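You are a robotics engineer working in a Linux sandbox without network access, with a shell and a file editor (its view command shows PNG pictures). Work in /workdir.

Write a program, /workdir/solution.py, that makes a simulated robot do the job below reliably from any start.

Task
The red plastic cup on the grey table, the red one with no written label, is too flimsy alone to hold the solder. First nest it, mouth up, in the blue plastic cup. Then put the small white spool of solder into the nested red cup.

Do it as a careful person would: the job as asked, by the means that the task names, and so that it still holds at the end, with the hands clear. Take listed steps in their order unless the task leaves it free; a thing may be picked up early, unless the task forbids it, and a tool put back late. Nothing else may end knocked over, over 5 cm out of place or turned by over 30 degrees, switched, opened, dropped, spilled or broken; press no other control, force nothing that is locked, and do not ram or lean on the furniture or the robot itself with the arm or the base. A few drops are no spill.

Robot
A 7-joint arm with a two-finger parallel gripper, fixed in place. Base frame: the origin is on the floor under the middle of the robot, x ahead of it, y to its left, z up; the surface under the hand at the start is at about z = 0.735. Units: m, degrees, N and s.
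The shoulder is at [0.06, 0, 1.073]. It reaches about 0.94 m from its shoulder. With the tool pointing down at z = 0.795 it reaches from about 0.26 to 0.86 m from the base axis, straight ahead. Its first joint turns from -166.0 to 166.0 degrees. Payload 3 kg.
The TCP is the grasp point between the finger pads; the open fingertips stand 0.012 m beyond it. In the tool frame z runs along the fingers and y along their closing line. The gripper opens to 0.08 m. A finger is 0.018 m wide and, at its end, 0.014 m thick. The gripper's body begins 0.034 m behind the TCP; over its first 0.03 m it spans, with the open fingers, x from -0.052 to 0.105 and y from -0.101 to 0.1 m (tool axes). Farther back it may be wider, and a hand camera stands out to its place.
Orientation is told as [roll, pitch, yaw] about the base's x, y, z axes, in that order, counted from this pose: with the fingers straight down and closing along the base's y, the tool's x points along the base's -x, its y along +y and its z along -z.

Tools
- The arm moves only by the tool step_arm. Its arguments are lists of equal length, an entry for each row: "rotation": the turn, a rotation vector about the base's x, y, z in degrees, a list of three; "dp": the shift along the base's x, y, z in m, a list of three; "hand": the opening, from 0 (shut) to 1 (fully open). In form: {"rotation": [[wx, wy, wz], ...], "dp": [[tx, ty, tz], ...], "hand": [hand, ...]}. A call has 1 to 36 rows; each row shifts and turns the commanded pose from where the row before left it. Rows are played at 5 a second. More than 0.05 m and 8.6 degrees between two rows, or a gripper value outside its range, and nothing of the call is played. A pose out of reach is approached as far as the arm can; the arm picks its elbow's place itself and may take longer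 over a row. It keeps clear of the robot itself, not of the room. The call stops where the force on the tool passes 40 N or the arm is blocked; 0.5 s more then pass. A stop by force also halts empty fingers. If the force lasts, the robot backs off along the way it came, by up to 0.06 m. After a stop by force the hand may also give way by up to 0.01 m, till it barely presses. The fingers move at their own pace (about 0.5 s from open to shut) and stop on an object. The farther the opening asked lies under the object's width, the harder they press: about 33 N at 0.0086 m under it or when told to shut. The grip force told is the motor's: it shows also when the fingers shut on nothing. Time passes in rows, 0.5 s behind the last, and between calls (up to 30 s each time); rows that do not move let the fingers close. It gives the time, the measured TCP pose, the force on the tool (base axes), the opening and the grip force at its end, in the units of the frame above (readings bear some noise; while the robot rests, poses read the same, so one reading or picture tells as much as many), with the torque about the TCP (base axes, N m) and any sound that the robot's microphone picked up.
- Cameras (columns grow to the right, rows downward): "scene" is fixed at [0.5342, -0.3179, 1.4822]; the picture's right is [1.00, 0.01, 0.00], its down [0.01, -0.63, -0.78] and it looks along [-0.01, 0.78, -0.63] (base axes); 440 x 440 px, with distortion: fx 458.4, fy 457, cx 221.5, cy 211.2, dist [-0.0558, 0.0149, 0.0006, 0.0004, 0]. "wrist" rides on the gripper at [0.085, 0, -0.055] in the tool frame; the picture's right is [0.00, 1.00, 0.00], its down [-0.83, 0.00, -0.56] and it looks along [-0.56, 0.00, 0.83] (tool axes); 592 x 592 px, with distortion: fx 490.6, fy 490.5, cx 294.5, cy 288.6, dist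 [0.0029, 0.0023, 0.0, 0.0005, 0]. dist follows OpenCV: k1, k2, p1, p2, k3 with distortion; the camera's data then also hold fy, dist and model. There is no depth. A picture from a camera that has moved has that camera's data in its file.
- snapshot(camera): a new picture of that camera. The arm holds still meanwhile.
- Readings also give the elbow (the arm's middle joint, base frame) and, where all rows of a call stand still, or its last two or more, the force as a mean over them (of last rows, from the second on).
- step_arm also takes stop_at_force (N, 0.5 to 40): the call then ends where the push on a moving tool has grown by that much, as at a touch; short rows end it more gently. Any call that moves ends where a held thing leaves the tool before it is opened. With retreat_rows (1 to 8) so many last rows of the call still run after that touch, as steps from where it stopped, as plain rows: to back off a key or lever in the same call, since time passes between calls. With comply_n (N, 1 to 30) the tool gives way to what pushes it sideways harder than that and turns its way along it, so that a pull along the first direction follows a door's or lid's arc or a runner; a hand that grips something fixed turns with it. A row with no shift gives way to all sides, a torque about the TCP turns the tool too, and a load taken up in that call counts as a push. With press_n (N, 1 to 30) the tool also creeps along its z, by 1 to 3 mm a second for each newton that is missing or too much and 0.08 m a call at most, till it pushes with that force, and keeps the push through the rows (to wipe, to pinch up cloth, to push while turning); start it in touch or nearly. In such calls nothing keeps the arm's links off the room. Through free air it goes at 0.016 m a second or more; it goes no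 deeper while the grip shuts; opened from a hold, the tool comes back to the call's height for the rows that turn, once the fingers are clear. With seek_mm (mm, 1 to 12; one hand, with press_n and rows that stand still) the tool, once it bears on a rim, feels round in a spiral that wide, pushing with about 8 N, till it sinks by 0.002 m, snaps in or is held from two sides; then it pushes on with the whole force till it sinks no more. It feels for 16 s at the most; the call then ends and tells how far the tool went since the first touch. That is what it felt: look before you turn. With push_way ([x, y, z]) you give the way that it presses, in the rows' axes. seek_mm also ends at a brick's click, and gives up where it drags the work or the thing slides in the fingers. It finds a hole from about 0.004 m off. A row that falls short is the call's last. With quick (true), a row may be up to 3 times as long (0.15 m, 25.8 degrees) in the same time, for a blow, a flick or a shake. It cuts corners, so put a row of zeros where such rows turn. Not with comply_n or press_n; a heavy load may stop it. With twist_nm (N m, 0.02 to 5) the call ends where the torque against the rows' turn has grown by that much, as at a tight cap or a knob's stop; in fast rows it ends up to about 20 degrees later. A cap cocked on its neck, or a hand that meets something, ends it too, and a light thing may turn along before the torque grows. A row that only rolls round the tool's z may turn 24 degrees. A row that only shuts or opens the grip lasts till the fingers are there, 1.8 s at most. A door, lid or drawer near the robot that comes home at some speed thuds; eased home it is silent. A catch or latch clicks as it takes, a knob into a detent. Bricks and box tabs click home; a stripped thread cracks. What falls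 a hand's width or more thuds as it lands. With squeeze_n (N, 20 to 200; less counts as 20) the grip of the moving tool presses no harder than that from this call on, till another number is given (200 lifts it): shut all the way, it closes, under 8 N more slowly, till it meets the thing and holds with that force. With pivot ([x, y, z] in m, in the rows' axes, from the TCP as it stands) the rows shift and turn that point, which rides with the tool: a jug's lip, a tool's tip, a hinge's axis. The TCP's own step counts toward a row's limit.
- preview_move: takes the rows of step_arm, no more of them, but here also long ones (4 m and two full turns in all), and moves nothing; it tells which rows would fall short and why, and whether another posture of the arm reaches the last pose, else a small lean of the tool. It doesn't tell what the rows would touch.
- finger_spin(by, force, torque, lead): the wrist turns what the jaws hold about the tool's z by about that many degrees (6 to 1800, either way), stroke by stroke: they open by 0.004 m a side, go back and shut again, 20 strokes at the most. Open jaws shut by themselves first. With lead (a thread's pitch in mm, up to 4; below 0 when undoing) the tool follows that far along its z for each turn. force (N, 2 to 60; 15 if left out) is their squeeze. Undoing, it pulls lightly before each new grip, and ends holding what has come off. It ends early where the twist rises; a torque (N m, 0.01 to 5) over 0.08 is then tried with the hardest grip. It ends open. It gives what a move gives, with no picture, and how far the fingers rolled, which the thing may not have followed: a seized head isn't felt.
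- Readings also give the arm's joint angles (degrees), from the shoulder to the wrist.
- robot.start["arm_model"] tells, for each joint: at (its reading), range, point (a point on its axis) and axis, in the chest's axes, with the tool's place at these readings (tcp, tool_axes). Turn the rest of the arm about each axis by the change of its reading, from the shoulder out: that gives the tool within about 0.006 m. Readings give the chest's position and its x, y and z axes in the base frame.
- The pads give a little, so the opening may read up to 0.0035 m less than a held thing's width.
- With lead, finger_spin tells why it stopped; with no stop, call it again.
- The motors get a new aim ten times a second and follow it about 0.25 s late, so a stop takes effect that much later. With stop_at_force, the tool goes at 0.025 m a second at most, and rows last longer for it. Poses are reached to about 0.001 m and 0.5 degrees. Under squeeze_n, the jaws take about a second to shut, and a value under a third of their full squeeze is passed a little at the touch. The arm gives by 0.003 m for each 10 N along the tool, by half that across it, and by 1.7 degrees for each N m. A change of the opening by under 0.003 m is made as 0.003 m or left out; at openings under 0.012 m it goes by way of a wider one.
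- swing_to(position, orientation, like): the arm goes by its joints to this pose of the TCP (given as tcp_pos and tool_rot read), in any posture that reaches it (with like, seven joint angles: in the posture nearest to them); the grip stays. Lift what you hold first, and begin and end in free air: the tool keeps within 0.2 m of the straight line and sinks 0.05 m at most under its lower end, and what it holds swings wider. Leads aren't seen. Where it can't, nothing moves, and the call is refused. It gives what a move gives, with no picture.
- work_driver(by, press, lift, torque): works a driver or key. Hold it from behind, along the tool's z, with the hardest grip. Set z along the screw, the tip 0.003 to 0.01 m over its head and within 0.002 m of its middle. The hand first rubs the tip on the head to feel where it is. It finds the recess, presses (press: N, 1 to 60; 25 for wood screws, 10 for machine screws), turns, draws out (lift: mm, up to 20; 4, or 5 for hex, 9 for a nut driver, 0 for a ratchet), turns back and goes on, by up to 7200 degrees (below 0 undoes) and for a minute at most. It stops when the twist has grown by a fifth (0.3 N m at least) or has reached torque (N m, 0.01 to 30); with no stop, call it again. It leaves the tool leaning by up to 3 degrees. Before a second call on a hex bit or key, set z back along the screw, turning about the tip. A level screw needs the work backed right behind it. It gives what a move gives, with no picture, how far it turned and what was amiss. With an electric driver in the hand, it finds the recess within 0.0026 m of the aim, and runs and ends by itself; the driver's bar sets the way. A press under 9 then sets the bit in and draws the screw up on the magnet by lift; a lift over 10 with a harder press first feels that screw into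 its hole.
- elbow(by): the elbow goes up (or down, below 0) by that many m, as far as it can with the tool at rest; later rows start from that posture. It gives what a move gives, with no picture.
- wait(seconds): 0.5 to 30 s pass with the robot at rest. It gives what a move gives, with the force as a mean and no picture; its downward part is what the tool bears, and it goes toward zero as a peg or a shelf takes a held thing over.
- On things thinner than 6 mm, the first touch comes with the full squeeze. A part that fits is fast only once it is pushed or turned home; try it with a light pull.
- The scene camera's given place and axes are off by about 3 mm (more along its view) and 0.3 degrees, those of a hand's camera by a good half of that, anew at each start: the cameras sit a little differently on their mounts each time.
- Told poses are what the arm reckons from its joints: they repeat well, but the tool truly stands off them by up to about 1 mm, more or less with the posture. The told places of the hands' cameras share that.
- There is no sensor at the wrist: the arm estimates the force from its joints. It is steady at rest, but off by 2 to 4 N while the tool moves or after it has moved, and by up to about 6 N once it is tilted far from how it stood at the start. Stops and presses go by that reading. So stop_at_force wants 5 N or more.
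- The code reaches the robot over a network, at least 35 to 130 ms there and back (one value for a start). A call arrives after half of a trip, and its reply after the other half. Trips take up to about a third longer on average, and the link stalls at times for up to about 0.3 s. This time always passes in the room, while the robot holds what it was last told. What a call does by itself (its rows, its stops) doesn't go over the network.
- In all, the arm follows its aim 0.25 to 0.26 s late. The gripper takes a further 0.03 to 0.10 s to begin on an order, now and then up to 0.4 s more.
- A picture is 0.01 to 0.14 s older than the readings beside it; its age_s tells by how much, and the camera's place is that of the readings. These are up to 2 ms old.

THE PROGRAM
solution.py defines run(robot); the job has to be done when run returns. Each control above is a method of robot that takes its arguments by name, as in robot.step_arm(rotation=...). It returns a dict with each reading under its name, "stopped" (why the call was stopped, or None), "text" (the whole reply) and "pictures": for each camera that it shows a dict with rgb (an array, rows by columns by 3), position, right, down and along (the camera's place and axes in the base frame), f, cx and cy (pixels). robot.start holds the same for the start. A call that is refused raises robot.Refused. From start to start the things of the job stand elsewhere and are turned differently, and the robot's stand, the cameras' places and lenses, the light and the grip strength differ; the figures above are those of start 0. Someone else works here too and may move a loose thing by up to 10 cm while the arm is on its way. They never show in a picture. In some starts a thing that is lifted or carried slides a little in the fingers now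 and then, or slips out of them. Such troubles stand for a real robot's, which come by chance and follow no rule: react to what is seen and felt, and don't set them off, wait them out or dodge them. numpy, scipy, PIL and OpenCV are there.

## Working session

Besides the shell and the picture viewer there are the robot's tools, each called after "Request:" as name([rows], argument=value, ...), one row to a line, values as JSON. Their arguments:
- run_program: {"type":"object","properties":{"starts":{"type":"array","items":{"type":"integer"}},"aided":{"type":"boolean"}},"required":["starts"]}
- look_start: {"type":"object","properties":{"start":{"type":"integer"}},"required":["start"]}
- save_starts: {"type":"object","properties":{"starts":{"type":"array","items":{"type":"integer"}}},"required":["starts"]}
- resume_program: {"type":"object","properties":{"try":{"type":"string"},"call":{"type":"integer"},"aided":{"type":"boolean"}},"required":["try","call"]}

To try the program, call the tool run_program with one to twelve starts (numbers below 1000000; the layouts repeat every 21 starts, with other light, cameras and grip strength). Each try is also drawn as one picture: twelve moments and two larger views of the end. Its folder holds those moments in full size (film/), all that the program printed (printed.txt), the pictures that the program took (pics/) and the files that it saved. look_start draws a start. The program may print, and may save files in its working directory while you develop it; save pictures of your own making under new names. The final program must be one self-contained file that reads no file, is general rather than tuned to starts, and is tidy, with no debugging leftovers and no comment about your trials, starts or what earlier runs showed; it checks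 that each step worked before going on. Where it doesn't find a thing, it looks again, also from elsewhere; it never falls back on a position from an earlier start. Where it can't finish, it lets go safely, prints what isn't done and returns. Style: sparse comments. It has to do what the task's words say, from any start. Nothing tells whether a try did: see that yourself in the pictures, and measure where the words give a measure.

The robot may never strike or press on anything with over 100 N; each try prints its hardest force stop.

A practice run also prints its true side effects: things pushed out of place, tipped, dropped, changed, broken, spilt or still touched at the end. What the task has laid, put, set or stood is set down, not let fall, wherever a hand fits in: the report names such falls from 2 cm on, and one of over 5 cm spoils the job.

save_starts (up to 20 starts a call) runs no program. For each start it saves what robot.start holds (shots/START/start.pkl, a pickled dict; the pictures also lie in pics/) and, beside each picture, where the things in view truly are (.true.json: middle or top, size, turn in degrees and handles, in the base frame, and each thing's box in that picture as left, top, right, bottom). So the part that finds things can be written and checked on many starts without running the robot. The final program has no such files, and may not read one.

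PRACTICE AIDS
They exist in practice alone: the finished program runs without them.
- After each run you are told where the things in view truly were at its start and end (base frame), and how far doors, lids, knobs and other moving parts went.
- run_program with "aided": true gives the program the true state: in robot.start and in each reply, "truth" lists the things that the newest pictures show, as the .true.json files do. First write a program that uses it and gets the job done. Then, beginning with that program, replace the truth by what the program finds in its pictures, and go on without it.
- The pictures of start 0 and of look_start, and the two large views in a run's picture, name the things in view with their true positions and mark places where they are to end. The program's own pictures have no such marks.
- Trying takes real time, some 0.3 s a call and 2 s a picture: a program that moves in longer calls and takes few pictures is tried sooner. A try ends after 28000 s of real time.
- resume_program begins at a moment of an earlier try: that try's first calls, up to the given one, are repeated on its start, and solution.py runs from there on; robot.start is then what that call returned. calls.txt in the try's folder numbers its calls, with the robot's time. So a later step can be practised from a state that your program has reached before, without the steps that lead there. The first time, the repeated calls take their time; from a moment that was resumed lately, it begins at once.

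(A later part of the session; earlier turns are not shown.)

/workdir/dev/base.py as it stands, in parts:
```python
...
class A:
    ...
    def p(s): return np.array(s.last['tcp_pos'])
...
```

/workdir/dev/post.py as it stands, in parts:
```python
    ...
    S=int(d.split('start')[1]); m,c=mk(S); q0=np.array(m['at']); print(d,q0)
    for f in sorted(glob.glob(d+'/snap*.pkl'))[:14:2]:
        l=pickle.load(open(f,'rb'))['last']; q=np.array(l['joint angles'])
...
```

```bash
cd /workdir && mkdir -p src && cat > src/a_head.py <<'E'
"""Nest the unlabelled red cup in the blue cup, then put the solder spool into it."""
from collections import namedtuple

import cv2
import numpy as np
from scipy.ndimage import gaussian_filter1d, maximum_filter, maximum_filter1d
from scipy.optimize import least_squares, minimize
from scipy.spatial.transform import Rotation

TABLE = 0.735
CUP_HEIGHT, RIM_R, WALL_R, FOOT_R = 0.12, 0.0485, 0.0455, 0.029
WALL_SLOPE = 8.0
RIM_Z = TABLE + CUP_HEIGHT - 0.002
NEST_RISE = 0.027
SPOOL_R, SPOOL_HEIGHT, WINDING_R, BORE_R = 0.029, 0.031, 0.023, 0.008
SPOOL_Z = TABLE + SPOOL_HEIGHT
CABINET_Z = TABLE + 0.34
MAX_OPENING = 0.08
UP = np.array([0.0, 0.0, 1.0])


class Trouble(Exception):
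    """A step could not be done."""


def heading(degrees):
    a = np.radians(degrees)
    return np.stack([np.cos(a), np.sin(a), np.zeros_like(a)], -1)


def wrap(degrees):
    return (degrees + 180.0) % 360.0 - 180.0


def at_height(point, z):
    return np.array([point[0], point[1], z])


def apart(a, b):
    return float(np.hypot(a[0] - b[0], a[1] - b[1]))


def grid(xs, ys, zs):
    return np.stack(np.meshgrid(xs, ys, zs, indexing="ij"), -1).reshape(-1, 3)


def tool_axes(pose):
    """Axes, as columns, of poses given as x, y, z, roll, pitch, yaw."""
    turn = Rotation.from_euler("xyz", np.asarray(pose)[..., 3:], degrees=True)
    return turn.as_matrix() * [-1.0, 1.0, -1.0]


def to_base(pose, points):
    return pose[:3] + points @ tool_axes(pose).T


def to_tool(pose, points):
    return (points - pose[:3]) @ tool_axes(pose)


def finger_corners(width):
    tip = grid([-0.011, 0.011], [width / 2, width / 2 + 0.016], [0.013])
    root = grid([-0.012, 0.012], [width / 2, width / 2 + 0.030], [-0.034])
    finger = np.vstack([tip, root])
    return [finger, finger * [1, -1, 1]]
E
cat > src/b_view.py <<'E'


class View:
    """A picture with its camera; `covers` are convex bodies that hide part of it."""

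    def __init__(self, picture, covers=()):
        self.rgb = picture["rgb"].astype(np.float32)
        self.white = self.rgb.min(2)
        self.eye = np.array(picture["position"], float)
        self.axes = np.array([picture[k] for k in ("right", "down", "along")], float)
        self.focal = np.array([picture["f"], picture.get("fy", picture["f"])])
        self.middle = np.array([picture["cx"], picture["cy"]])
        self.dist = np.array(picture.get("dist", np.zeros(5)), float)
        self.free = np.ones(self.white.shape, np.float32)
        for body in covers:
            self.free[self.outline(body) > 0] = 0
        self.free = cv2.erode(self.free, np.ones((9, 9), np.uint8))

    def project(self, points):
        local = (points - self.eye) @ self.axes.T
        x, y = np.moveaxis(local[..., :2] / np.maximum(local[..., 2:], 1e-3), -1, 0)
        k1, k2, p1, p2, k3 = self.dist
        r2 = np.minimum(x * x + y * y, 1.0)
        gain = 1 + r2 * (k1 + r2 * (k2 + r2 * k3))
        near = r2 < 1.0
        u = x * gain + near * (2 * p1 * x * y + p2 * (r2 + 2 * x * x))
        v = y * gain + near * (2 * p2 * x * y + p1 * (r2 + 2 * y * y))
        return np.clip(np.stack([u, v], -1) * self.focal + self.middle, -2e4, 2e4)

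    def on_plane(self, pixel, z):
        matrix = np.eye(3)
        matrix[[0, 1], [0, 1]], matrix[:2, 2] = self.focal, self.middle
        x, y = cv2.undistortPoints(np.array([[pixel]], float), matrix, self.dist)[0, 0]
        ray = np.array([x, y, 1.0]) @ self.axes
        return self.eye + ray * (z - self.eye[2]) / min(ray[2], -1e-3)

    def outline(self, body):
        mask = np.zeros(self.white.shape, np.uint8)
        hull = cv2.convexHull(np.round(self.project(body) * 8).astype(np.int32))
        return cv2.fillConvexPoly(mask, hull, 1, shift=3)

    def sample(self, image, points):
        """The image's values at a 2-D array of points, and which of them are in sight."""
        pixels = self.project(points).astype(np.float32)
        seen = cv2.remap(self.free, pixels, None, cv2.INTER_LINEAR) > 0.99
        return cv2.remap(image, pixels, None, cv2.INTER_LINEAR), seen

    def pixel_size(self, point):
        return np.linalg.norm(point - self.eye) / self.focal[0]


def is_colour(rgb, colour):
    r, g, b = np.moveaxis(rgb, -1, 0)
    if colour == "red":
        return (r > 1.45 * g + 8) & (r > 1.2 * b + 8)
    if colour == "blue":
        return (b > 1.5 * r + 6) & (b > 1.25 * g + 4)
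    if colour == "yellow":
        return (np.minimum(r, g) > 1.6 * b + 25) & (g > 0.75 * r) & (r > 0.8 * g)
    return rgb.max(-1) < 1.4 * rgb.min(-1) + 8


Ring = namedtuple("Ring", "centre true_centre support coverage")


def ring_guesses(view, centre, span, radius, count):
    """Places on the level of `centre` where a bright disc of this radius may lie."""
    step, rays = 0.002, 40
    pad = int(radius / step) + 4
    ticks = np.arange(-int(span / step) - pad, int(span / step) + pad + 1) * step
    points = centre + grid(ticks, ticks, [0.0]).reshape(len(ticks), len(ticks), 3)
    white, seen = view.sample(view.white, points)
    size = len(ticks) - 2 * pad
    total, number = np.zeros((2, size, size), np.float32)

    def shifted(offset):
        i, j = pad + np.round(offset[:2] / step).astype(int)
        return np.s_[i:i + size, j:j + size]

    for way in heading(np.arange(rays) * 360.0 / rays):
        a, b = shifted(way * (radius - 0.002)), shifted(way * (radius + 0.004))
        both = seen[a] & seen[b]
        total += both * np.clip((white[a] - white[b]) / (white[a] + white[b] + 20), -0.1, 0.15)
        number += both
    score = cv2.GaussianBlur(total / np.maximum(number, 0.5 * rays), (0, 0), 0.7)
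    peaks = np.argwhere((score == maximum_filter(score, 7)) & (score > 0.05))
    peaks = sorted(peaks, key=lambda p: -score[tuple(p)])[:count]
    return [points[i + pad, j + pad] for i, j in peaks]


def fit_ring(view, centre, radius):
    """Fit a level circle to the outer edge of a bright disc. Its size gives its true height."""
    ways = heading(np.arange(0.0, 360.0, 4.0))
    pixel = view.pixel_size(centre)
    centre, size = centre.copy(), radius
    for window in (0.006, 0.004, 0.002):
        offsets = np.linspace(-1, 1, 41) * (window + 3 * pixel)
        pitch = offsets[1] - offsets[0]
        white, seen = view.sample(view.white, centre + ways[:, None] * (size + offsets)[:, None])
        seen = seen.all(1)
        blur = max(0.8 * pixel, 0.0003) / pitch
        fall = -gaussian_filter1d(white, blur, axis=1, order=1, mode="nearest")
        best = fall.argmax(1)
        contrast = 2.5 * blur * fall.max(1) / (white.max(1) + 20)
        use = seen & (contrast > 0.06) & (best > 0) & (best < len(offsets) - 1)
        if use.sum() < 18:
            return None
        edge = (centre + ways * (size + offsets[best])[:, None])[use, :2]
        slack = max(0.7 * pixel, 0.0007)
        fit = least_squares(lambda c: np.hypot(*(edge - c[:2]).T) - c[2], [*centre[:2], size],
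                            loss="cauchy", f_scale=slack / 2, x_scale=0.001)
        centre[:2], size = fit.x[:2], fit.x[2]
        if not 0.7 < size / radius < 1.4:
            return None
    true_centre = view.eye + (centre - view.eye) * radius / size
    return Ring(centre, true_centre, (abs(fit.fun) < slack).sum() / seen.sum(), seen.mean())


def find_rings(view, centre, span, radius, count=8):
    rings = []
    for guess in ring_guesses(view, centre, span, radius, count):
        ring = fit_ring(view, guess, radius)
        if ring and ring.support > 0.6 and ring.coverage > 0.3:
            if all(apart(ring.centre, other.centre) > 0.004 for other in rings):
                rings.append(ring)
    return rings
E
cat > dev/data.py <<'E'
import pickle,glob,json,numpy as np,sys,os
sys.path.insert(0,'/workdir')
def load(parts=None):
    src=''.join(open(f).read() for f in sorted(glob.glob('/workdir/src/*.py')))
    open('/workdir/dev/sol.py','w').write(src)
load()
sys.path.insert(0,'/workdir/dev')
from sol import *
def T(truth,n):
    r=[t for t in truth if t['name'].startswith(n)]
    return r[0] if r else None
def pose_of(l): return np.array(list(l['tcp_pos'])+list(l['tool_rot']),float)
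def wview(pic,l,extra=()):
    return View(pic,[to_base(pose_of(l),c) for c in finger_corners(l['width'])]+list(extra))
def shot(S):
    s=pickle.load(open(f'/workdir/shots/{S}/start.pkl','rb'))
    tr=json.load(open(f'/workdir/shots/{S}/pics/000_scene.true.json'))['things']+json.load(open(f'/workdir/shots/{S}/pics/000_wrist.true.json'))['things']
    return s,tr
def snap(f):
    d=pickle.load(open(f,'rb')); cam,pic=list(d['o']['pictures'].items())[0]
    return (wview(pic,d['last']) if cam=='wrist' else View(pic)),d['o'].get('truth',[]),d['last'],pic
def layout(S):
    tr=[]
    for s in (S%21,S%21+21):
        if s<40: tr+=shot(s)[1]
    for d in glob.glob('/workdir/runs/009*'):
        if int(d.split('start')[1])%21==S%21:
            for f in sorted(glob.glob(d+'/snap*.pkl')): tr+=snap(f)[1]
    return tr
E
cat > dev/t1.py <<'E'
from data import *
import time
def rep(tag,v,tr):
    out=[]
    for z,r,names in ((RIM_Z,RIM_R,('tape','blue')),(SPOOL_Z,SPOOL_R,('sold',))):
        rings=find_rings(v,np.array([.4,.4,z]),.6,r,12)
        used=set()
        for n in names:
            t=T(tr,n)
            if t is None: out.append(n[0]+':-'); continue
            m=[(apart(g.centre,t['centre']),i) for i,g in enumerate(rings)]
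            if m and min(m)[0]<.02:
                g=rings[min(m)[1]]; used.add(min(m)[1]); out.append('%s:%.1f dz%+.0f s%.2f'%(n[0],min(m)[0]*1e3,(g.true_centre[2]-z)*1e3,g.support))
            else: out.append(n[0]+':MISS')
        out.append('FP['+' '.join('%.2f,%.2f,dz%+.0f,s%.2f'%(*g.centre[:2],(g.true_centre[2]-z)*1e3,g.support) for i,g in enumerate(rings) if i not in used)+']')
    print(tag,' | '.join(out))
t0=time.time()
for d in sorted(glob.glob('../runs/009*')):
    for f in sorted(glob.glob(d+'/snap*.pkl')):
        v,tr,l,_=snap(f); rep(f[16:-4],v,tr)
print(time.time()-t0)
E
cd dev && python3 t1.py
```

```text
t42/snap00 t:MISS | b:4.2 dz+13 s0.97 | FP[] | s:MISS | FP[]
t42/snap01 t:5.8 dz+15 s0.97 | b:5.8 dz+10 s0.97 | FP[] | s:4.9 dz+8 s0.98 | FP[0.87,0.89,dz+21,s0.66]
t42/snap02 t:6.2 dz+13 s0.96 | b:MISS | FP[] | s:5.2 dz+8 s0.93 | FP[]
t42/snap03 t:4.7 dz+16 s0.97 | b:4.1 dz+30 s0.84 | FP[] | s:4.3 dz+12 s0.84 | FP[0.82,0.19,dz-26,s0.62]
t43/snap00 t:5.0 dz+18 s0.97 | b:3.2 dz+11 s1.00 | FP[] | s:2.8 dz+9 s0.97 | FP[]
t43/snap01 t:3.5 dz+16 s0.97 | b:2.6 dz+13 s1.00 | FP[] | s:2.1 dz+9 s0.90 | FP[]
t43/snap02 t:5.4 dz+17 s0.97 | b:MISS | FP[0.90,0.72,dz+28,s0.98 0.77,0.74,dz+29,s0.69] | s:3.7 dz+13 s0.92 | FP[]
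t43/snap03 t:7.0 dz+13 s0.96 | b:4.6 dz+14 s1.00 | FP[-0.15,0.27,dz-173,s0.62] | s:5.0 dz+11 s0.94 | FP[0.82,0.39,dz-302,s0.73]
t44/snap00 t:MISS | b:1.1 dz+5 s1.00 | FP[] | s:MISS | FP[]
t44/snap01 t:4.5 dz+9 s0.97 | b:2.6 dz+4 s1.00 | FP[] | s:2.0 dz+2 s0.93 | FP[]
t44/snap02 t:4.5 dz+9 s0.97 | b:MISS | FP[0.95,0.66,dz+18,s0.99 0.82,0.68,dz+19,s0.67] | s:3.1 dz+3 s0.91 | FP[]
t44/snap03 t:6.7 dz+11 s0.96 | b:5.2 dz+17 s1.00 | FP[] | s:7.9 dz+1 s0.94 | FP[]
t46/snap00 t:5.2 dz+7 s0.95 | b:2.3 dz+5 s1.00 | FP[] | s:MISS | FP[]
t46/snap01 t:4.8 dz+6 s0.97 | b:2.3 dz+5 s1.00 | FP[] | s:3.3 dz+3 s0.97 | FP[]
t46/snap02 t:MISS | b:1.7 dz+1 s1.00 | FP[0.90,0.66,dz+12,s1.00 0.77,0.68,dz+14,s0.86] | s:2.9 dz+4 s0.94 | FP[]
t46/snap03 t:4.9 dz+27 s0.70 | b:1.7 dz+24 s1.00 | FP[] | s:1.8 dz+10 s0.94 | FP[]
t48/snap00 t:MISS | b:0.7 dz+11 s1.00 | FP[] | s:MISS | FP[-0.06,0.59,dz-77,s0.66]
t48/snap01 t:2.4 dz+17 s0.97 | b:0.8 dz+12 s1.00 | FP[] | s:0.8 dz+10 s0.91 | FP[]
t48/snap02 t:1.4 dz+19 s0.95 | b:MISS | FP[] | s:1.5 dz+12 s0.90 | FP[]
t48/snap03 t:3.4 dz+10 s0.97 | b:6.3 dz+18 s1.00 | FP[] | s:6.9 dz+7 s0.92 | FP[]
t49/snap00 t:2.6 dz+17 s0.92 | b:2.1 dz+11 s0.90 | FP[] | s:MISS | FP[]
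t49/snap01 t:2.1 dz+13 s0.97 | b:1.2 dz+12 s0.92 | FP[] | s:2.9 dz+5 s0.99 | FP[]
t49/snap02 t:MISS | b:MISS | FP[0.95,0.71,dz+23,s1.00 0.82,0.73,dz+26,s0.74] | s:2.9 dz+7 s0.96 | FP[]
t49/snap03 t:4.5 dz+10 s0.96 | b:3.4 dz+8 s1.00 | FP[] | s:MISS | FP[]
t53/snap00 t:MISS | b:4.6 dz+7 s1.00 | FP[0.29,0.89,dz-177,s0.75] | s:4.4 dz+8 s0.97 | FP[]
t53/snap01 t:4.3 dz+11 s0.97 | b:4.7 dz+6 s1.00 | FP[] | s:4.9 dz+5 s0.94 | FP[]
t53/snap02 t:4.3 dz+9 s0.97 | b:MISS | FP[0.94,0.66,dz+20,s0.99] | s:5.7 dz+8 s0.89 | FP[]
t53/snap03 t:4.6 dz+5 s0.96 | b:4.6 dz+14 s0.97 | FP[] | s:2.7 dz+1 s0.91 | FP[]
t57/snap00 t:4.4 dz+8 s0.92 | b:3.4 dz+4 s1.00 | FP[] | s:MISS | FP[]
t57/snap01 t:6.2 dz+6 s0.91 | b:5.3 dz+2 s1.00 | FP[] | s:3.2 dz+3 s0.94 | FP[]
t57/snap02 t:MISS | b:MISS | FP[] | s:3.1 dz+3 s0.99 | FP[]
t57/snap03 t:9.2 dz+32 s0.96 | b:13.5 dz+40 s1.00 | FP[] | s:10.7 dz+11 s0.96 | FP[]
8.18276572227478
```

```bash
cd /workdir/dev && cat > t2.py <<'E'
from data import *
def cupbody(rim,axis=UP,grow=0.004):
    w=heading(np.arange(0,360,15.))
    return np.vstack([rim+w*(RIM_R+grow),rim-UP*CUP_HEIGHT+w*(FOOT_R+grow)])
for d in sorted(glob.glob('../runs/008*')):
    out=[]
    for k,n,z,r in ((0,'tape',RIM_Z,RIM_R),(1,'tape',RIM_Z,RIM_R),(3,'blue',RIM_Z,RIM_R),(4,'blue',RIM_Z,RIM_R),(6,'tape',RIM_Z+NEST_RISE,RIM_R),(7,'sold',SPOOL_Z,SPOOL_R),(8,'sold',SPOOL_Z,SPOOL_R),(10,'tape',RIM_Z+NEST_RISE,RIM_R),(11,'tape',RIM_Z+NEST_RISE,RIM_R),(14,'tape',RIM_Z+NEST_RISE,RIM_R)):
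        v,tr,l,pic=snap(d+'/snap%02d.pkl'%k); P=pose_of(l)
        if k in(3,4):
            t=T(tr,'tape'); v=wview(pic,l,[cupbody(np.array(t['centre'])+UP*.06)])
        if k in(10,11):
            w=heading(np.arange(0,360,15.))*.032; v=wview(pic,l,[np.vstack([P[:3]+w+UP*.013,P[:3]+w-UP*.025])])
        t=T(tr,n)
        if t is None: out.append('%d:-'%k); continue
        rings=find_rings(v,at_height(t['centre'],z),.13,r)
        if n=='tape':
            c=np.array(t['centre'])-.0035*heading(t['yaw']+215.)
        else: c=np.array(t['centre'])
        m=sorted([(apart(g.centre,c),i) for i,g in enumerate(rings)])
        if m and m[0][0]<.02:
            g=rings[m[0][1]]; out.append('%d:%.1f/%+.0f/%.2f/%.1f%s'%(k,m[0][0]*1e3,(g.true_centre[2]-z)*1e3,g.support,g.coverage,'+'*(len(m)-1)))
        else: out.append('%d:MISS%s'%(k,'+'*len(m)))
    print(d[17:],' '.join(out))
E
python3 t2.py
```

```text
100 0:2.4/-2/0.85/0.7 1:2.5/-1/0.87/0.7 3:2.0/-1/1.00/0.6 4:1.9/-2/1.00/0.5 6:MISS 7:3.8/-3/0.91/1.0 8:3.7/-4/0.93/1.0 10:3.4/-1/0.76/0.6 11:3.5/-1/0.73/0.6 14:3.1/-1/0.88/1.0
114 0:3.6/+4/0.69/0.6 1:3.8/+4/0.83/0.6 3:0.3/+3/1.00/0.6 4:0.3/+3/1.00/0.6 6:3.1/+4/0.88/1.0 7:0.3/+2/0.91/1.0 8:0.3/+2/0.92/1.0 10:2.2/+3/0.88/0.6 11:2.2/+3/0.88/0.6 14:2.2/+3/0.89/1.0
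121 0:2.1/-1/0.87/0.7 1:1.8/-1/0.85/0.7 3:2.1/-2/1.00/0.6 4:2.1/-1/1.00/0.6 6:1.1/+1/0.93/1.0 7:4.3/-3/0.93/1.0 8:4.2/-3/0.96/1.0 10:1.8/-1/0.75/0.6 11:1.8/-1/0.71/0.6 14:1.9/-2/0.90/1.0
135 0:1.8/-0/0.84/0.7 1:1.8/+0/0.84/0.7 3:1.8/-0/1.00/0.6 4:2.0/-1/1.00/0.6 6:1.8/-0/0.93/1.0 7:1.9/-2/0.92/1.0 8:1.7/-2/0.93/1.0 10:1.1/-1/0.89/0.6 11:1.1/-1/0.89/0.6 14:1.7/-0/0.89/1.0
16 0:2.9/-2/0.84/0.7 1:2.8/-1/0.87/0.7 3:3.1/-1/1.00/0.6 4:3.0/-2/1.00/0.6 6:2.0/-1/0.87/1.0 7:5.0/-4/0.96/1.0 8:4.9/-3/0.94/1.0 10:2.7/-2/0.70/0.6 11:2.4/-1/0.71/0.6 14:1.8/-1/0.88/1.0
30 0:2.3/+0/0.81/0.7 1:2.5/+0/0.79/0.7 3:0.5/-0/1.00/0.6 4:0.6/-1/1.00/0.6 6:2.3/+0/0.93/1.0 7:6.8/-1/1.00/1.0 8:1.7/-2/0.99/1.0 10:1.3/-1/0.84/0.6 11:1.4/-1/0.84/0.6 14:2.1/-1/0.89/1.0
37 0:2.5/+1/0.87/0.7 1:2.7/+1/0.85/0.7 3:1.7/+1/1.00/0.6 4:1.7/+1/1.00/0.6 6:3.0/+3/0.90/1.0 7:0.9/-1/1.00/0.8 8:2.0/-1/1.00/1.0 10:3.0/+2/0.66/0.6 11:2.6/+2/0.67/0.6 14:2.7/+1/0.92/1.0
51 0:3.3/+2/0.75/0.7 1:3.1/+2/0.77/0.7 3:0.4/+1/1.00/0.5 4:0.4/+2/1.00/0.6 6:3.1/+2/0.91/1.0 7:0.4/-0/0.91/1.0 8:0.3/-0/0.92/1.0 10:2.4/+1/0.87/0.6 11:2.3/+1/0.88/0.6 14:0.8/-0/0.86/1.0
58 0:1.1/+2/0.90/0.7 1:1.4/+3/0.90/0.7 3:1.5/+2/1.00/0.6 4:1.5/+2/1.00/0.6 6:2.5/+4/0.94/1.0 7:1.6/+0/0.96/1.0 8:1.7/+0/0.98/1.0 10:2.3/+4/0.70/0.6 11:2.6/+4/0.70/0.6 14:1.7/+4/0.92/1.0
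72 0:1.6/+1/0.79/0.6 1:1.5/+1/0.79/0.7 3:2.1/-0/1.00/0.6 4:1.9/+0/1.00/0.6 6:1.0/+0/0.91/1.0 7:2.7/-2/0.91/1.0 8:2.9/-1/0.90/1.0 10:1.5/-1/0.82/0.6 11:1.5/-1/0.82/0.6 14:1.8/+0/0.88/1.0
79 0:1.1/+1/0.92/0.7 1:1.3/+1/0.92/0.7 3:2.4/+0/1.00/0.6 4:2.4/+1/1.00/0.6 6:1.3/+2/0.92/1.0 7:19.6/-1/0.97/1.0 8:1.2/-1/0.91/1.0 10:1.0/+2/0.67/0.6 11:1.1/+2/0.69/0.6 14:1.2/+1/0.88/1.0
93 0:1.6/-1/0.81/0.7 1:1.3/-1/0.84/0.7 3:2.6/-1/1.00/0.6 4:2.0/-1/1.00/0.6 6:1.9/-1/0.94/1.0 7:3.4/-3/0.94/1.0 8:3.6/-3/0.94/1.0 10:1.2/-2/0.88/0.6 11:1.2/-2/0.86/0.6 14:0.9/-1/0.89/1.0
```

```bash
cd /workdir/dev && cat > t3.py <<'E'
from data import *
rows=[]
def polar(v,c):
    ang=np.arange(0,360,1.); rr=np.linspace(.03,.075,60)
    im,seen=v.sample(v.rgb,c+heading(ang)[None]*rr[:,None,None])
    im[~seen]*=.3
    return im
fs=[f'../runs/008_start{s}/snap{k:02d}.pkl' for s,k in((16,0),(30,0),(51,0),(58,0))]+[f'../runs/009_start{s}/snap{k:02d}.pkl' for s in (42,43,44,46,48,49,53,57) for k in(1,3)]
for f in fs:
    v,tr,l,pic=snap(f); t=T(tr,'tape')
    g=fit_ring(v,at_height(t['centre'],RIM_Z),RIM_R)
    im=polar(v,g.centre); im=np.roll(im,-int(t['yaw']),1)
    rows.append(im)
rows=[np.hstack(rows[i:i+2]) for i in range(0,len(rows),2)]
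cv2.imwrite('../pics/m.png',cv2.resize(np.vstack(rows)[...,::-1].astype(np.uint8),None,fx=2,fy=2))
E
python3 t3.py
```

```text
(no output)
```

View /workdir/pics/m.png

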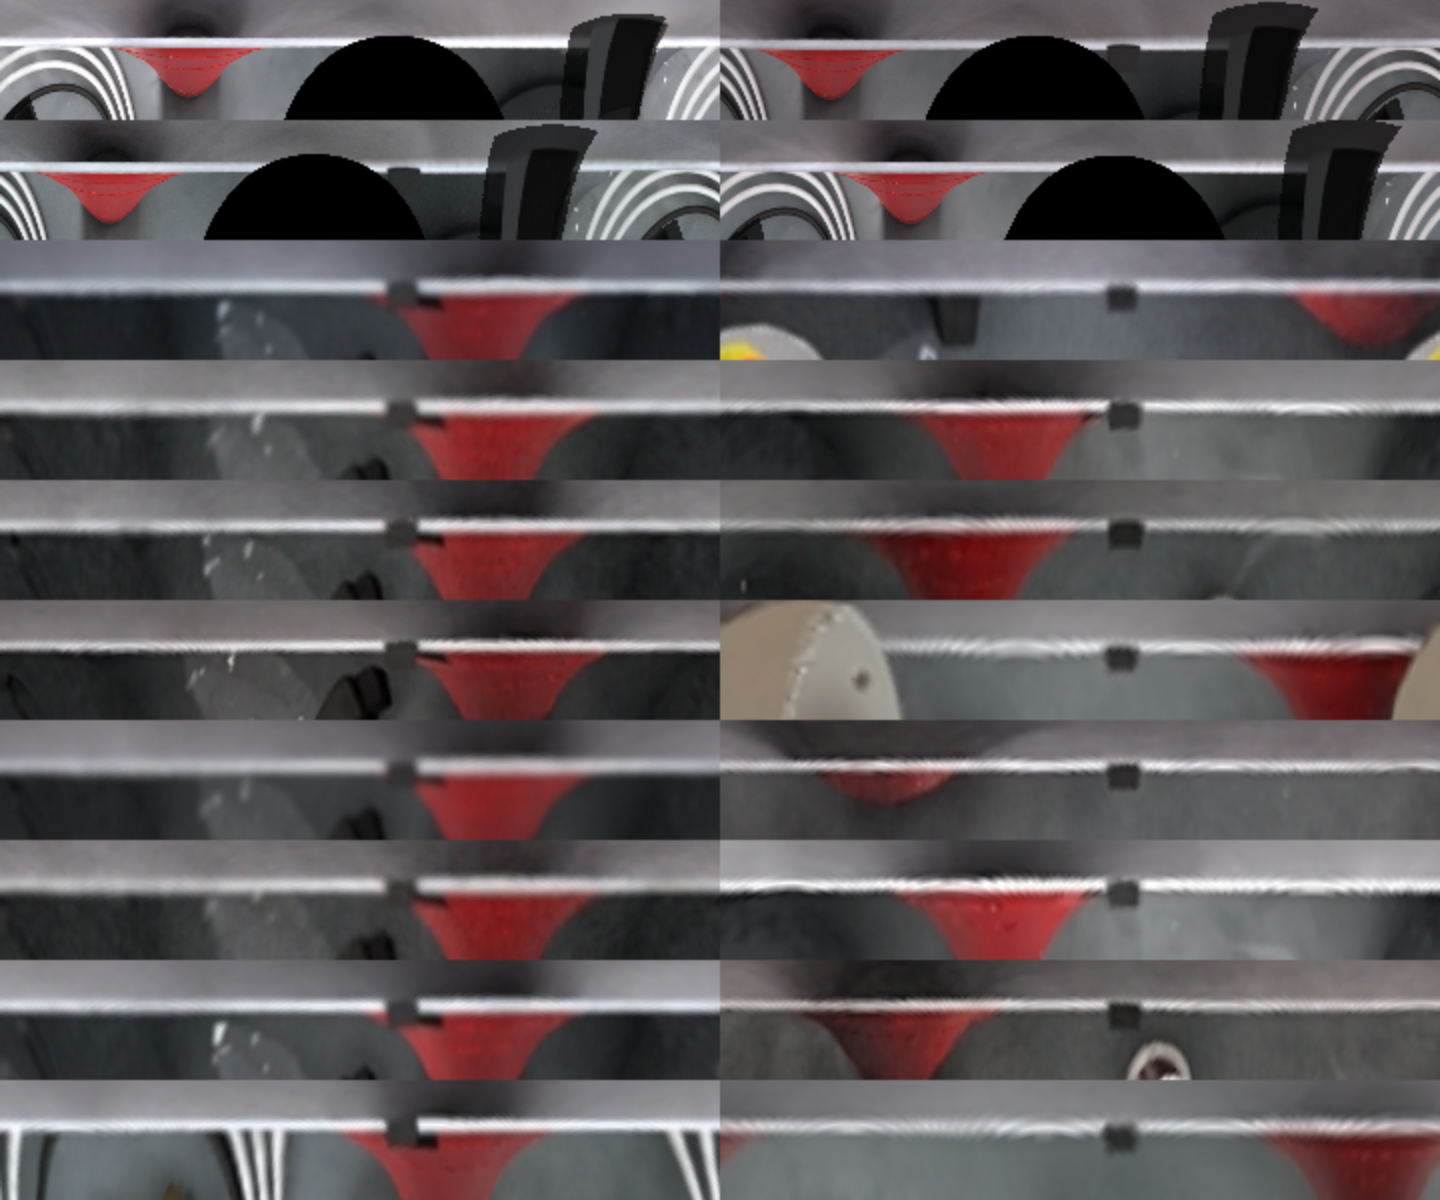

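```bash
cd /workdir/dev && cat > t2b.py <<'E'
from data import *
from t2h import *
for d in sorted(glob.glob('../runs/008*')):
    out=[]
    for k,n,z,r in ((4,'blue',RIM_Z,RIM_R),(8,'sold',SPOOL_Z,SPOOL_R)):
        v,tr,l,pic=snap(d+'/snap%02d.pkl'%k); P=pose_of(l)
        if k in(3,4):
            t=T(tr,'tape'); v=wview(pic,l,[cupbody(np.array(t['centre'])+UP*.06)])
        t=T(tr,n); c=at_height(t['centre'],z)
        g=fit_ring(v,c,r)
        out.append('%s plane %s true %s'%(n,((g.centre-c)*1e3).round(1)[:2],((g.true_centre-c)*1e3).round(1)))
    print(d[17:],' | '.join(out),l['tool_rot'], t['centre'],t['size'])
E
cat > t2h.py <<'E'
from data import *
def cupbody(rim,axis=UP,grow=0.004):
    w=heading(np.arange(0,360,15.))
    return np.vstack([rim+w*(RIM_R+grow),rim-UP*CUP_HEIGHT+w*(FOOT_R+grow)])
E
python3 t2b.py
```

```text
100 blue plane [-0.8 -1.8] true [-0.1 -2.3 -1.8] | sold plane [-3.3 -1.8] true [-0.4 -1.8 -3.5] [-0.1, 0.1, 0.3] [0.559, 0.123, 0.75] [0.058, 0.058, 0.031]
114 blue plane [0.1 0.2] true [-1.2  1.1  3. ] | sold plane [0.1 0.3] true [-1.4  0.3  1.7] [-0.1, 0.0, 0.0] [0.5, 0.101, 0.75] [0.058, 0.058, 0.031]
121 blue plane [-2.1 -0.2] true [-1.7 -0.5 -0.9] | sold plane [-4.1  0.3] true [-1.3  0.3 -3.4] [-0.1, -0.2, 0.0] [0.559, 0.123, 0.75] [0.058, 0.058, 0.031]
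135 blue plane [-1.   1.7] true [-0.6  1.5 -0.8] | sold plane [-1.5  0.8] true [ 0.3  0.9 -2.1] [0.0, -0.1, 0.2] [0.5, 0.101, 0.75] [0.058, 0.058, 0.031]
16 blue plane [-2.5  1.6] true [-1.8  1.2 -1.5] | sold plane [-4.8  1.3] true [-2.1  1.3 -3.3] [0.2, 0.0, 0.2] [0.559, 0.123, 0.75] [0.058, 0.058, 0.031]
30 blue plane [0.6 0.2] true [ 0.9 -0.  -0.6] | sold plane [-1.7 -0.3] true [ 1.  -0.2 -2. ] [0.2, 0.0, 0.0] [0.587, 0.111, 0.75] [0.058, 0.058, 0.031]
37 blue plane [0.9 1.4] true [0.7 1.6 0.6] | sold plane [0.3 1.9] true [ 1.2  2.1 -0.9] [-0.2, 0.0, -0.2] [0.583, 0.179, 0.75] [0.058, 0.058, 0.031]
51 blue plane [0.4 0.2] true [-0.4  0.6  1.7] | sold plane [-0.2  0.3] true [-0.1  0.3 -0.1] [0.2, 0.2, 0.0] [0.5, 0.101, 0.75] [0.058, 0.058, 0.031]
58 blue plane [-1.   1.1] true [-1.8  1.6  1.9] | sold plane [-0.6  1.5] true [-1.1  1.5  0.5] [0.0, -0.2, 0.2] [0.559, 0.123, 0.75] [0.058, 0.058, 0.031]
72 blue plane [-1.8 -0.7] true [-1.9 -0.6  0.1] | sold plane [-2.6 -1.2] true [-1.4 -1.2 -1.4] [0.0, -0.3, 0.4] [0.5, 0.101, 0.75] [0.058, 0.058, 0.031]
79 blue plane [-1.2  2.1] true [-1.5  2.2  0.6] | sold plane [-0.4  1.2] true [-0.   1.3 -0.8] [0.1, 0.1, -0.3] [0.478, 0.161, 0.75] [0.058, 0.058, 0.031]
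93 blue plane [-1.7  1.3] true [-1.2  1.  -1. ] | sold plane [-3.4  0.9] true [-1.2  0.9 -2.7] [0.1, 0.0, -0.1] [0.5, 0.101, 0.75] [0.058, 0.058, 0.031]
```

```bash
cd /workdir/dev && cat > t4.py <<'E'
from data import *
for S in range(21):
    tr=layout(S); s,_=shot(S)
    c=T(tr,'drive'); e=T(tr,'emerg')
    az=lambda p:np.degrees(np.arctan2(p[1],p[0]-.06)); rr=lambda p:np.hypot(p[1],p[0]-.06)
    f=lambda t:'%4.0f/%.2f'%(az(t['centre']),rr(t['centre'])) if t else '   -     '
    print(S,'tcp %4.0f/%.2f z%.2f'%(az(s['tcp_pos']),rr(s['tcp_pos']),s['tcp_pos'][2]),'red',f(T(tr,'tape')),'blue',f(T(tr,'blue')),'spool',f(T(tr,'sold')),'estop',f(e),c and (c['centre'],c['yaw'],c['size']))
tops=[];fronts=[]
for d in sorted(glob.glob('../runs/009*')):
    tr0=layout(int(d.split('start')[1])); c=T(tr0,'drive'); cc=np.array(c['centre']); Rz=Rotation.from_euler('z',c['yaw'],degrees=True).as_matrix()
    for k in (1,2):
        v,tr,l,_=snap(d+'/snap%02d.pkl'%k)
        xs=np.arange(-.16,.16,.001); ys=np.arange(-.25,.25,.001)
        P=grid(xs,ys,[0.]).reshape(len(xs),len(ys),3)@Rz.T+at_height(cc,1.075)
        im,seen=v.sample(v.rgb,P); im[~seen]=np.nan; tops.append(im)
        zs=np.arange(1.1,.72,-.001); P=grid(xs,[-.18],zs).reshape(len(xs),len(zs),3)@Rz.T+at_height(cc,0)
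        im,seen=v.sample(v.rgb,P); im[~seen]=np.nan; fronts.append(im)
top=np.nan_to_num(np.nanmedian(tops,0)).astype(np.uint8).copy(); fr=np.nan_to_num(np.nanmedian(fronts,0)).astype(np.uint8).copy()
cv2.rectangle(top,(250-194,160-107),(250+194,160+107),(0,255,0),1)
cv2.imwrite('../pics/m.png',cv2.resize(np.hstack([top,fr])[...,::-1],None,fx=2,fy=2))
E
python3 t4.py 2>/dev/null
```

```text
0 tcp   50/0.50 z1.16 red   18/0.70 blue   52/0.70 spool   15/0.57 estop    6/0.75 None
1 tcp  116/0.40 z1.07 red   70/0.71 blue   91/0.58 spool   78/0.60 estop   57/0.74 None
2 tcp   39/0.47 z1.11 red   64/0.68 blue   83/0.49 spool   53/0.52 estop   52/0.73 None
3 tcp  117/0.41 z1.18 red   70/0.71 blue   94/0.66 spool   77/0.56 estop    -      None
4 tcp   66/0.49 z1.16 red   68/0.66 blue   71/0.49 spool   49/0.57 estop   55/0.70 ([0.487, 0.707, 0.905], 17.0, [0.215, 0.388, 0.34])
5 tcp   72/0.41 z1.13 red   70/0.71 blue   78/0.48 spool   59/0.55 estop   57/0.74 None
6 tcp   43/0.44 z1.13 red   22/0.68 blue   54/0.49 spool    2/0.58 estop    9/0.72 None
7 tcp   25/0.36 z1.14 red   66/0.73 blue   87/0.70 spool   43/0.71 estop    -      None
8 tcp   60/0.53 z1.08 red   26/0.66 blue   48/0.54 spool    1/0.61 estop   13/0.69 None
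9 tcp    7/0.34 z1.12 red   34/0.64 blue   58/0.52 spool   13/0.45 estop    4/0.71 None
10 tcp   17/0.35 z1.07 red   22/0.68 blue   55/0.66 spool   19/0.52 estop    9/0.72 None
11 tcp   62/0.53 z1.11 red   64/0.68 blue   97/0.41 spool   66/0.53 estop   52/0.73 ([0.537, 0.707, 0.905], 17.0, [0.215, 0.388, 0.34])
12 tcp   74/0.48 z1.08 red   70/0.71 blue   78/0.53 spool   51/0.60 estop   57/0.74 None
13 tcp   71/0.42 z1.14 red   71/0.76 blue   91/0.64 spool   54/0.60 estop   59/0.79 None
14 tcp  -20/0.45 z1.11 red   22/0.68 blue   62/0.45 spool   27/0.47 estop    9/0.72 ([0.88, 0.191, 0.905], -28.0, [0.215, 0.388, 0.34])
15 tcp   42/0.47 z1.15 red   38/0.69 blue   63/0.54 spool    1/0.61 estop    9/0.72 None
16 tcp   67/0.53 z1.13 red   37/0.70 blue   58/0.59 spool   14/0.51 estop    -      None
17 tcp   32/0.43 z1.08 red   18/0.70 blue   53/0.67 spool   24/0.48 estop    -      None
18 tcp   30/0.42 z1.10 red   66/0.73 blue   93/0.52 spool   73/0.49 estop   54/0.77 None
19 tcp   99/0.50 z1.13 red   64/0.68 blue   81/0.51 spool   50/0.52 estop    -      None
20 tcp   68/0.39 z1.09 red   26/0.66 blue   54/0.56 spool    5/0.57 estop    -      None
```

View /workdir/pics/m.png

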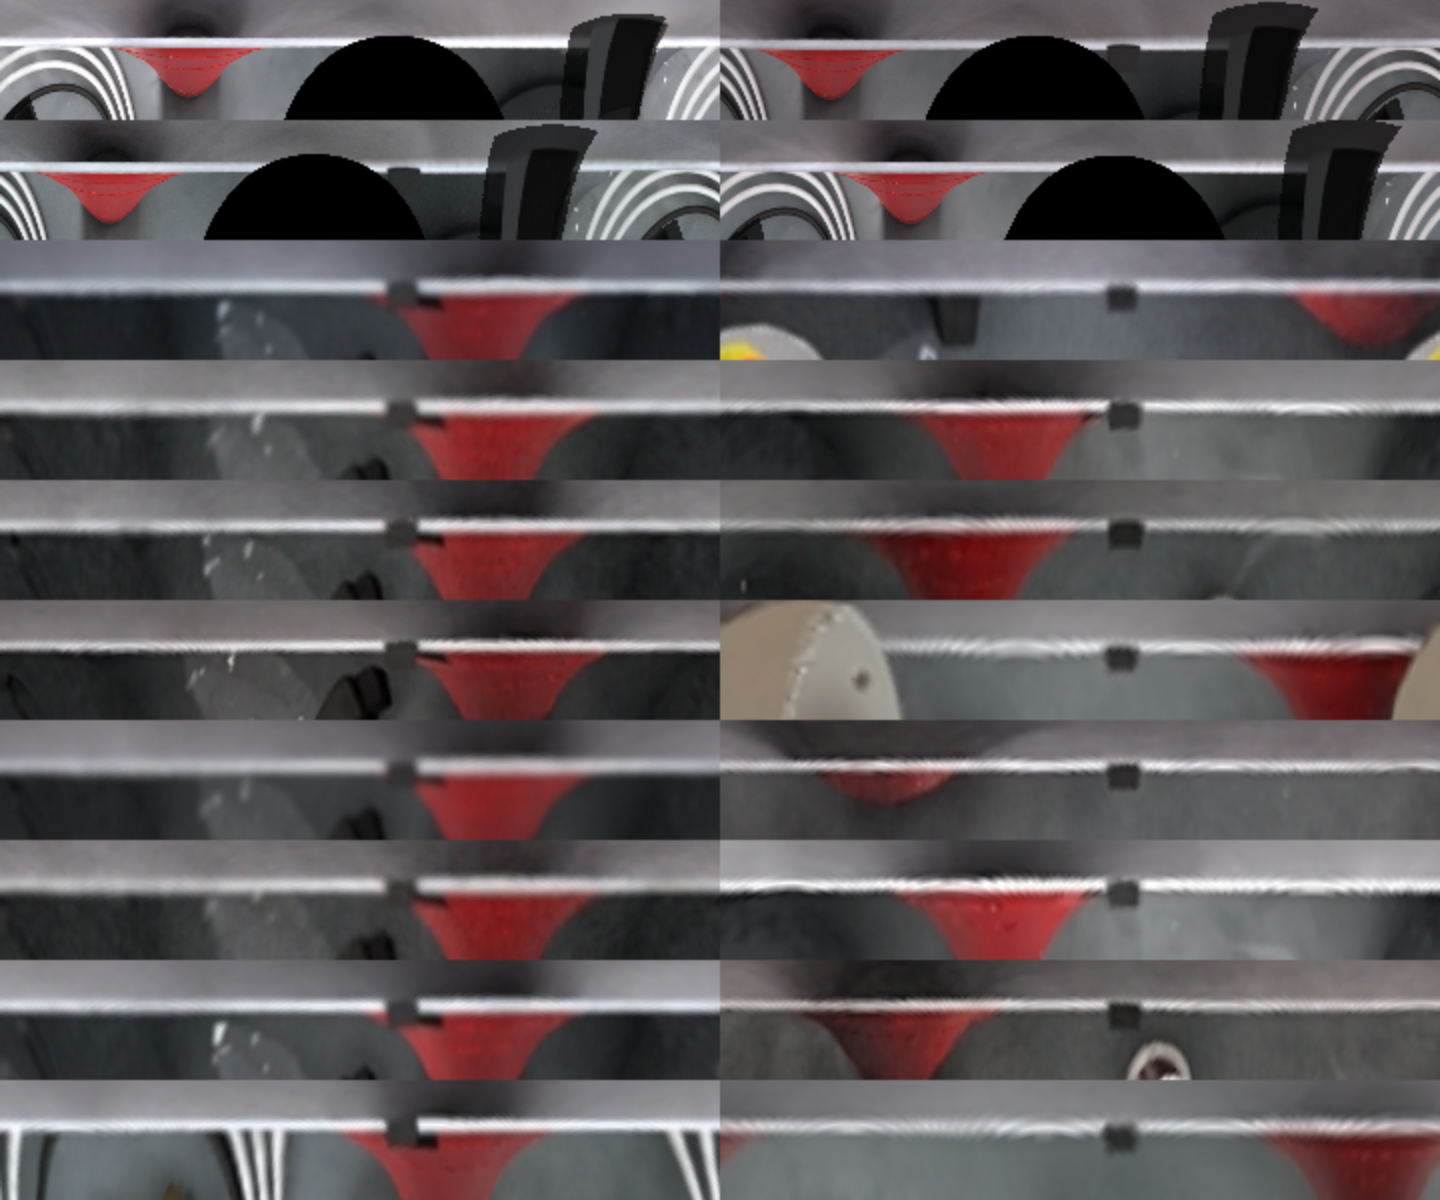

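```bash
cd /workdir/dev && cat >> data.py <<'E'
def cab_truth(S):
    e=T(layout(S),'emerg')
    if e is None: return None
    p=np.array(e['centre']); yaw=17. if p[1]>.35 else -28.
    return p,yaw
E
cat > t4.py <<'E'
from data import *
tops=[];fronts=[]
for d in sorted(glob.glob('../runs/009*')):
    ct=cab_truth(int(d.split('start')[1]))
    if ct is None: print(d); continue
    cc,yaw=ct; Rz=Rotation.from_euler('z',yaw,degrees=True).as_matrix()
    for k in (1,2,3):
        v,tr,l,_=snap(d+'/snap%02d.pkl'%k)
        xs=np.arange(-.1,.22,.001); ys=np.arange(-.13,.37,.001)
        P=grid(xs,ys,[0.]).reshape(len(xs),len(ys),3)@Rz.T+at_height(cc,1.075)
        im,seen=v.sample(v.rgb,P); im[~seen]=np.nan; tops.append(im)
        if k==3: continue
        zs=np.arange(1.1,.72,-.001); P=grid(xs,[-.06],zs).reshape(len(xs),len(zs),3)@Rz.T+at_height(cc,0)
        im,seen=v.sample(v.rgb,P); im[~seen]=np.nan; fronts.append(im)
top=np.nan_to_num(np.nanmedian(tops,0)).astype(np.uint8).copy(); fr=np.nan_to_num(np.nanmedian(fronts,0)).astype(np.uint8).copy()
cv2.rectangle(top,(130+119-194,162-107),(130+119+194,162+107),(0,255,0),1)
cv2.imwrite('../pics/m.png',cv2.resize(np.hstack([top,fr])[...,::-1],None,fx=2,fy=2))
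E
python3 t4.py 2>&1 | grep -v -i warn
```

```text
  top=np.nan_to_num(np.nanmedian(tops,0)).astype(np.uint8).copy(); fr=np.nan_to_num(np.nanmedian(fronts,0)).astype(np.uint8).copy()
../runs/009_start49
```

View /workdir/pics/m.png

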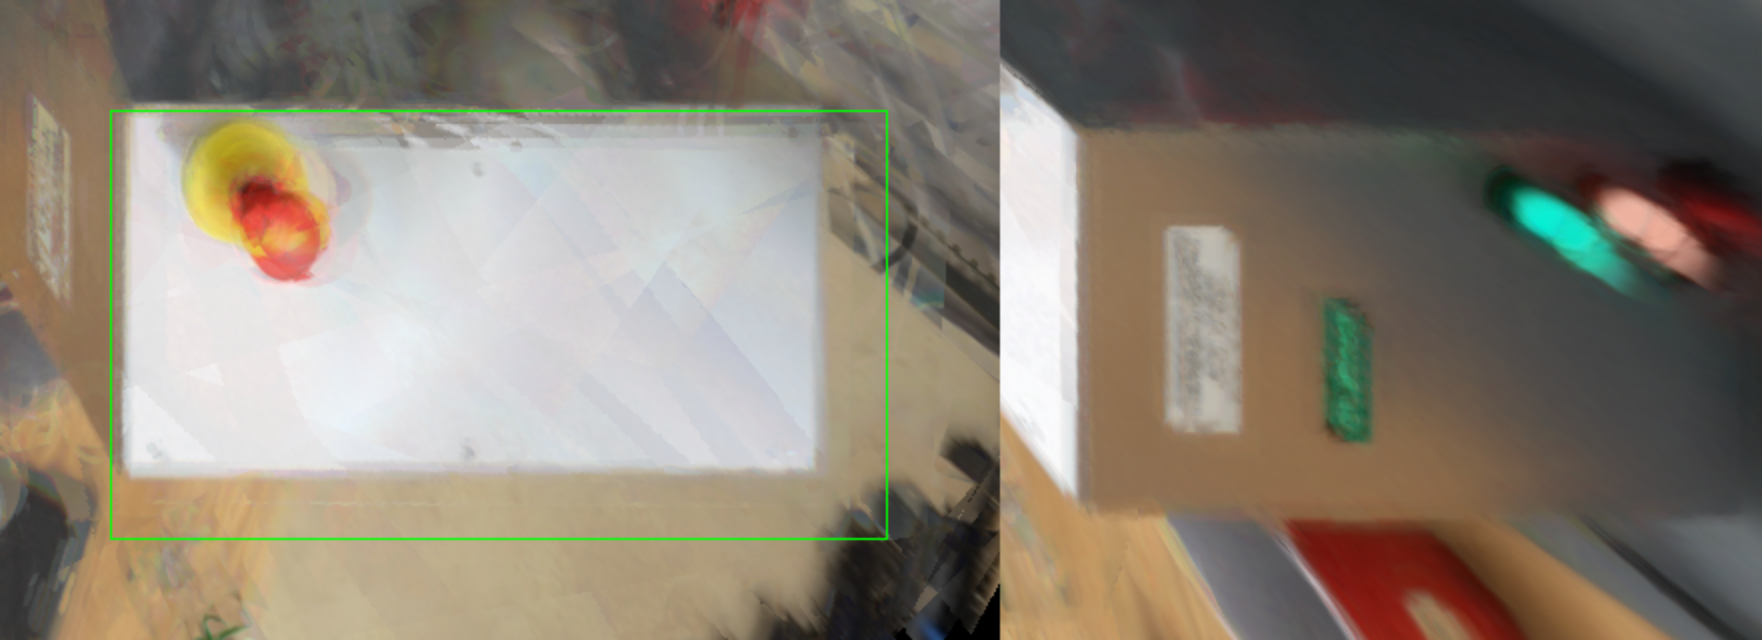

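```bash
cd /workdir/dev && cat > t4.py <<'E'
from data import *
tops=[]
for d in sorted(glob.glob('../runs/009*')):
    ct=cab_truth(int(d.split('start')[1]))
    if ct is None: continue
    cc,yaw=ct; Rz=Rotation.from_euler('z',yaw,degrees=True).as_matrix(); print(d,cc,T(layout(int(d.split('start')[1])),'emerg'))
    row=[]
    for k in (1,2,3):
        v,tr,l,_=snap(d+'/snap%02d.pkl'%k)
        xs=np.arange(-.08,.17,.001); ys=np.arange(-.1,.32,.001)
        P=grid(xs,ys,[0.]).reshape(len(xs),len(ys),3)@Rz.T+at_height(cc,1.075)
        im,seen=v.sample(v.rgb,P); im[~seen]*=.3; im=im.astype(np.uint8).copy()
        cv2.rectangle(im,(100-67,80-47),(100+281,80+137),(0,255,0),1); cv2.circle(im,(100,80),30,(0,0,255),1); row.append(im)
    tops.append(np.hstack(row))
cv2.imwrite('../pics/m.png',np.vstack(tops)[...,::-1])
E
python3 t4.py 2>&1 | grep -v -i warn
```

```text
../runs/009_start42 [0.804 0.079 1.09 ] {'name': 'emergency stop button', 'centre': [0.804, 0.079, 1.09], 'handles': [[0.804, 0.079, 1.092]], 'moves': 'slides', 'axis': [0.0, 0.0, -1.0], 'now': 0.0, 'shut_open': [0.0, 0.008], 'box': [-1, 137, 23, 155]}
../runs/009_start43 [0.462 0.625 1.09 ] {'name': 'emergency stop button', 'centre': [0.462, 0.625, 1.09], 'handles': [[0.462, 0.625, 1.092]], 'moves': 'slides', 'axis': [0.0, 0.0, -1.0], 'now': 0.0, 'shut_open': [0.0, 0.008], 'box': [93, 61, 117, 81]}
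../runs/009_start44 [0.512 0.575 1.09 ] {'name': 'emergency stop button', 'centre': [0.512, 0.575, 1.09], 'handles': [[0.512, 0.575, 1.092]], 'moves': 'slides', 'axis': [0.0, 0.0, -1.0], 'now': 0.0, 'shut_open': [0.0, 0.008], 'box': [-4, 160, 24, 181]}
../runs/009_start46 [0.462 0.575 1.09 ] {'name': 'emergency stop button', 'centre': [0.462, 0.575, 1.09], 'handles': [[0.462, 0.575, 1.092]], 'moves': 'slides', 'axis': [0.0, 0.0, -1.0], 'now': 0.0, 'shut_open': [0.0, 0.008], 'box': [14, 133, 44, 156]}
../runs/009_start48 [0.768 0.115 1.09 ] {'name': 'emergency stop button', 'centre': [0.768, 0.115, 1.09], 'handles': [[0.768, 0.115, 1.092]], 'moves': 'slides', 'axis': [0.0, 0.0, -1.0], 'now': 0.0, 'shut_open': [0.0, 0.008], 'box': [294, 313, 324, 342]}
../runs/009_start53 [0.512 0.575 1.09 ] {'name': 'emergency stop button', 'centre': [0.512, 0.575, 1.09], 'handles': [[0.512, 0.575, 1.092]], 'moves': 'slides', 'axis': [0.0, 0.0, -1.0], 'now': 0.0, 'shut_open': [0.0, 0.008], 'box': [60, 109, 78, 124]}
../runs/009_start57 [0.768 0.115 1.09 ] {'name': 'emergency stop button', 'centre': [0.768, 0.115, 1.09], 'handles': [[0.768, 0.115, 1.092]], 'moves': 'slides', 'axis': [0.0, 0.0, -1.0], 'now': 0.0, 'shut_open': [0.0, 0.008], 'box': [233, 301, 260, 327]}
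```

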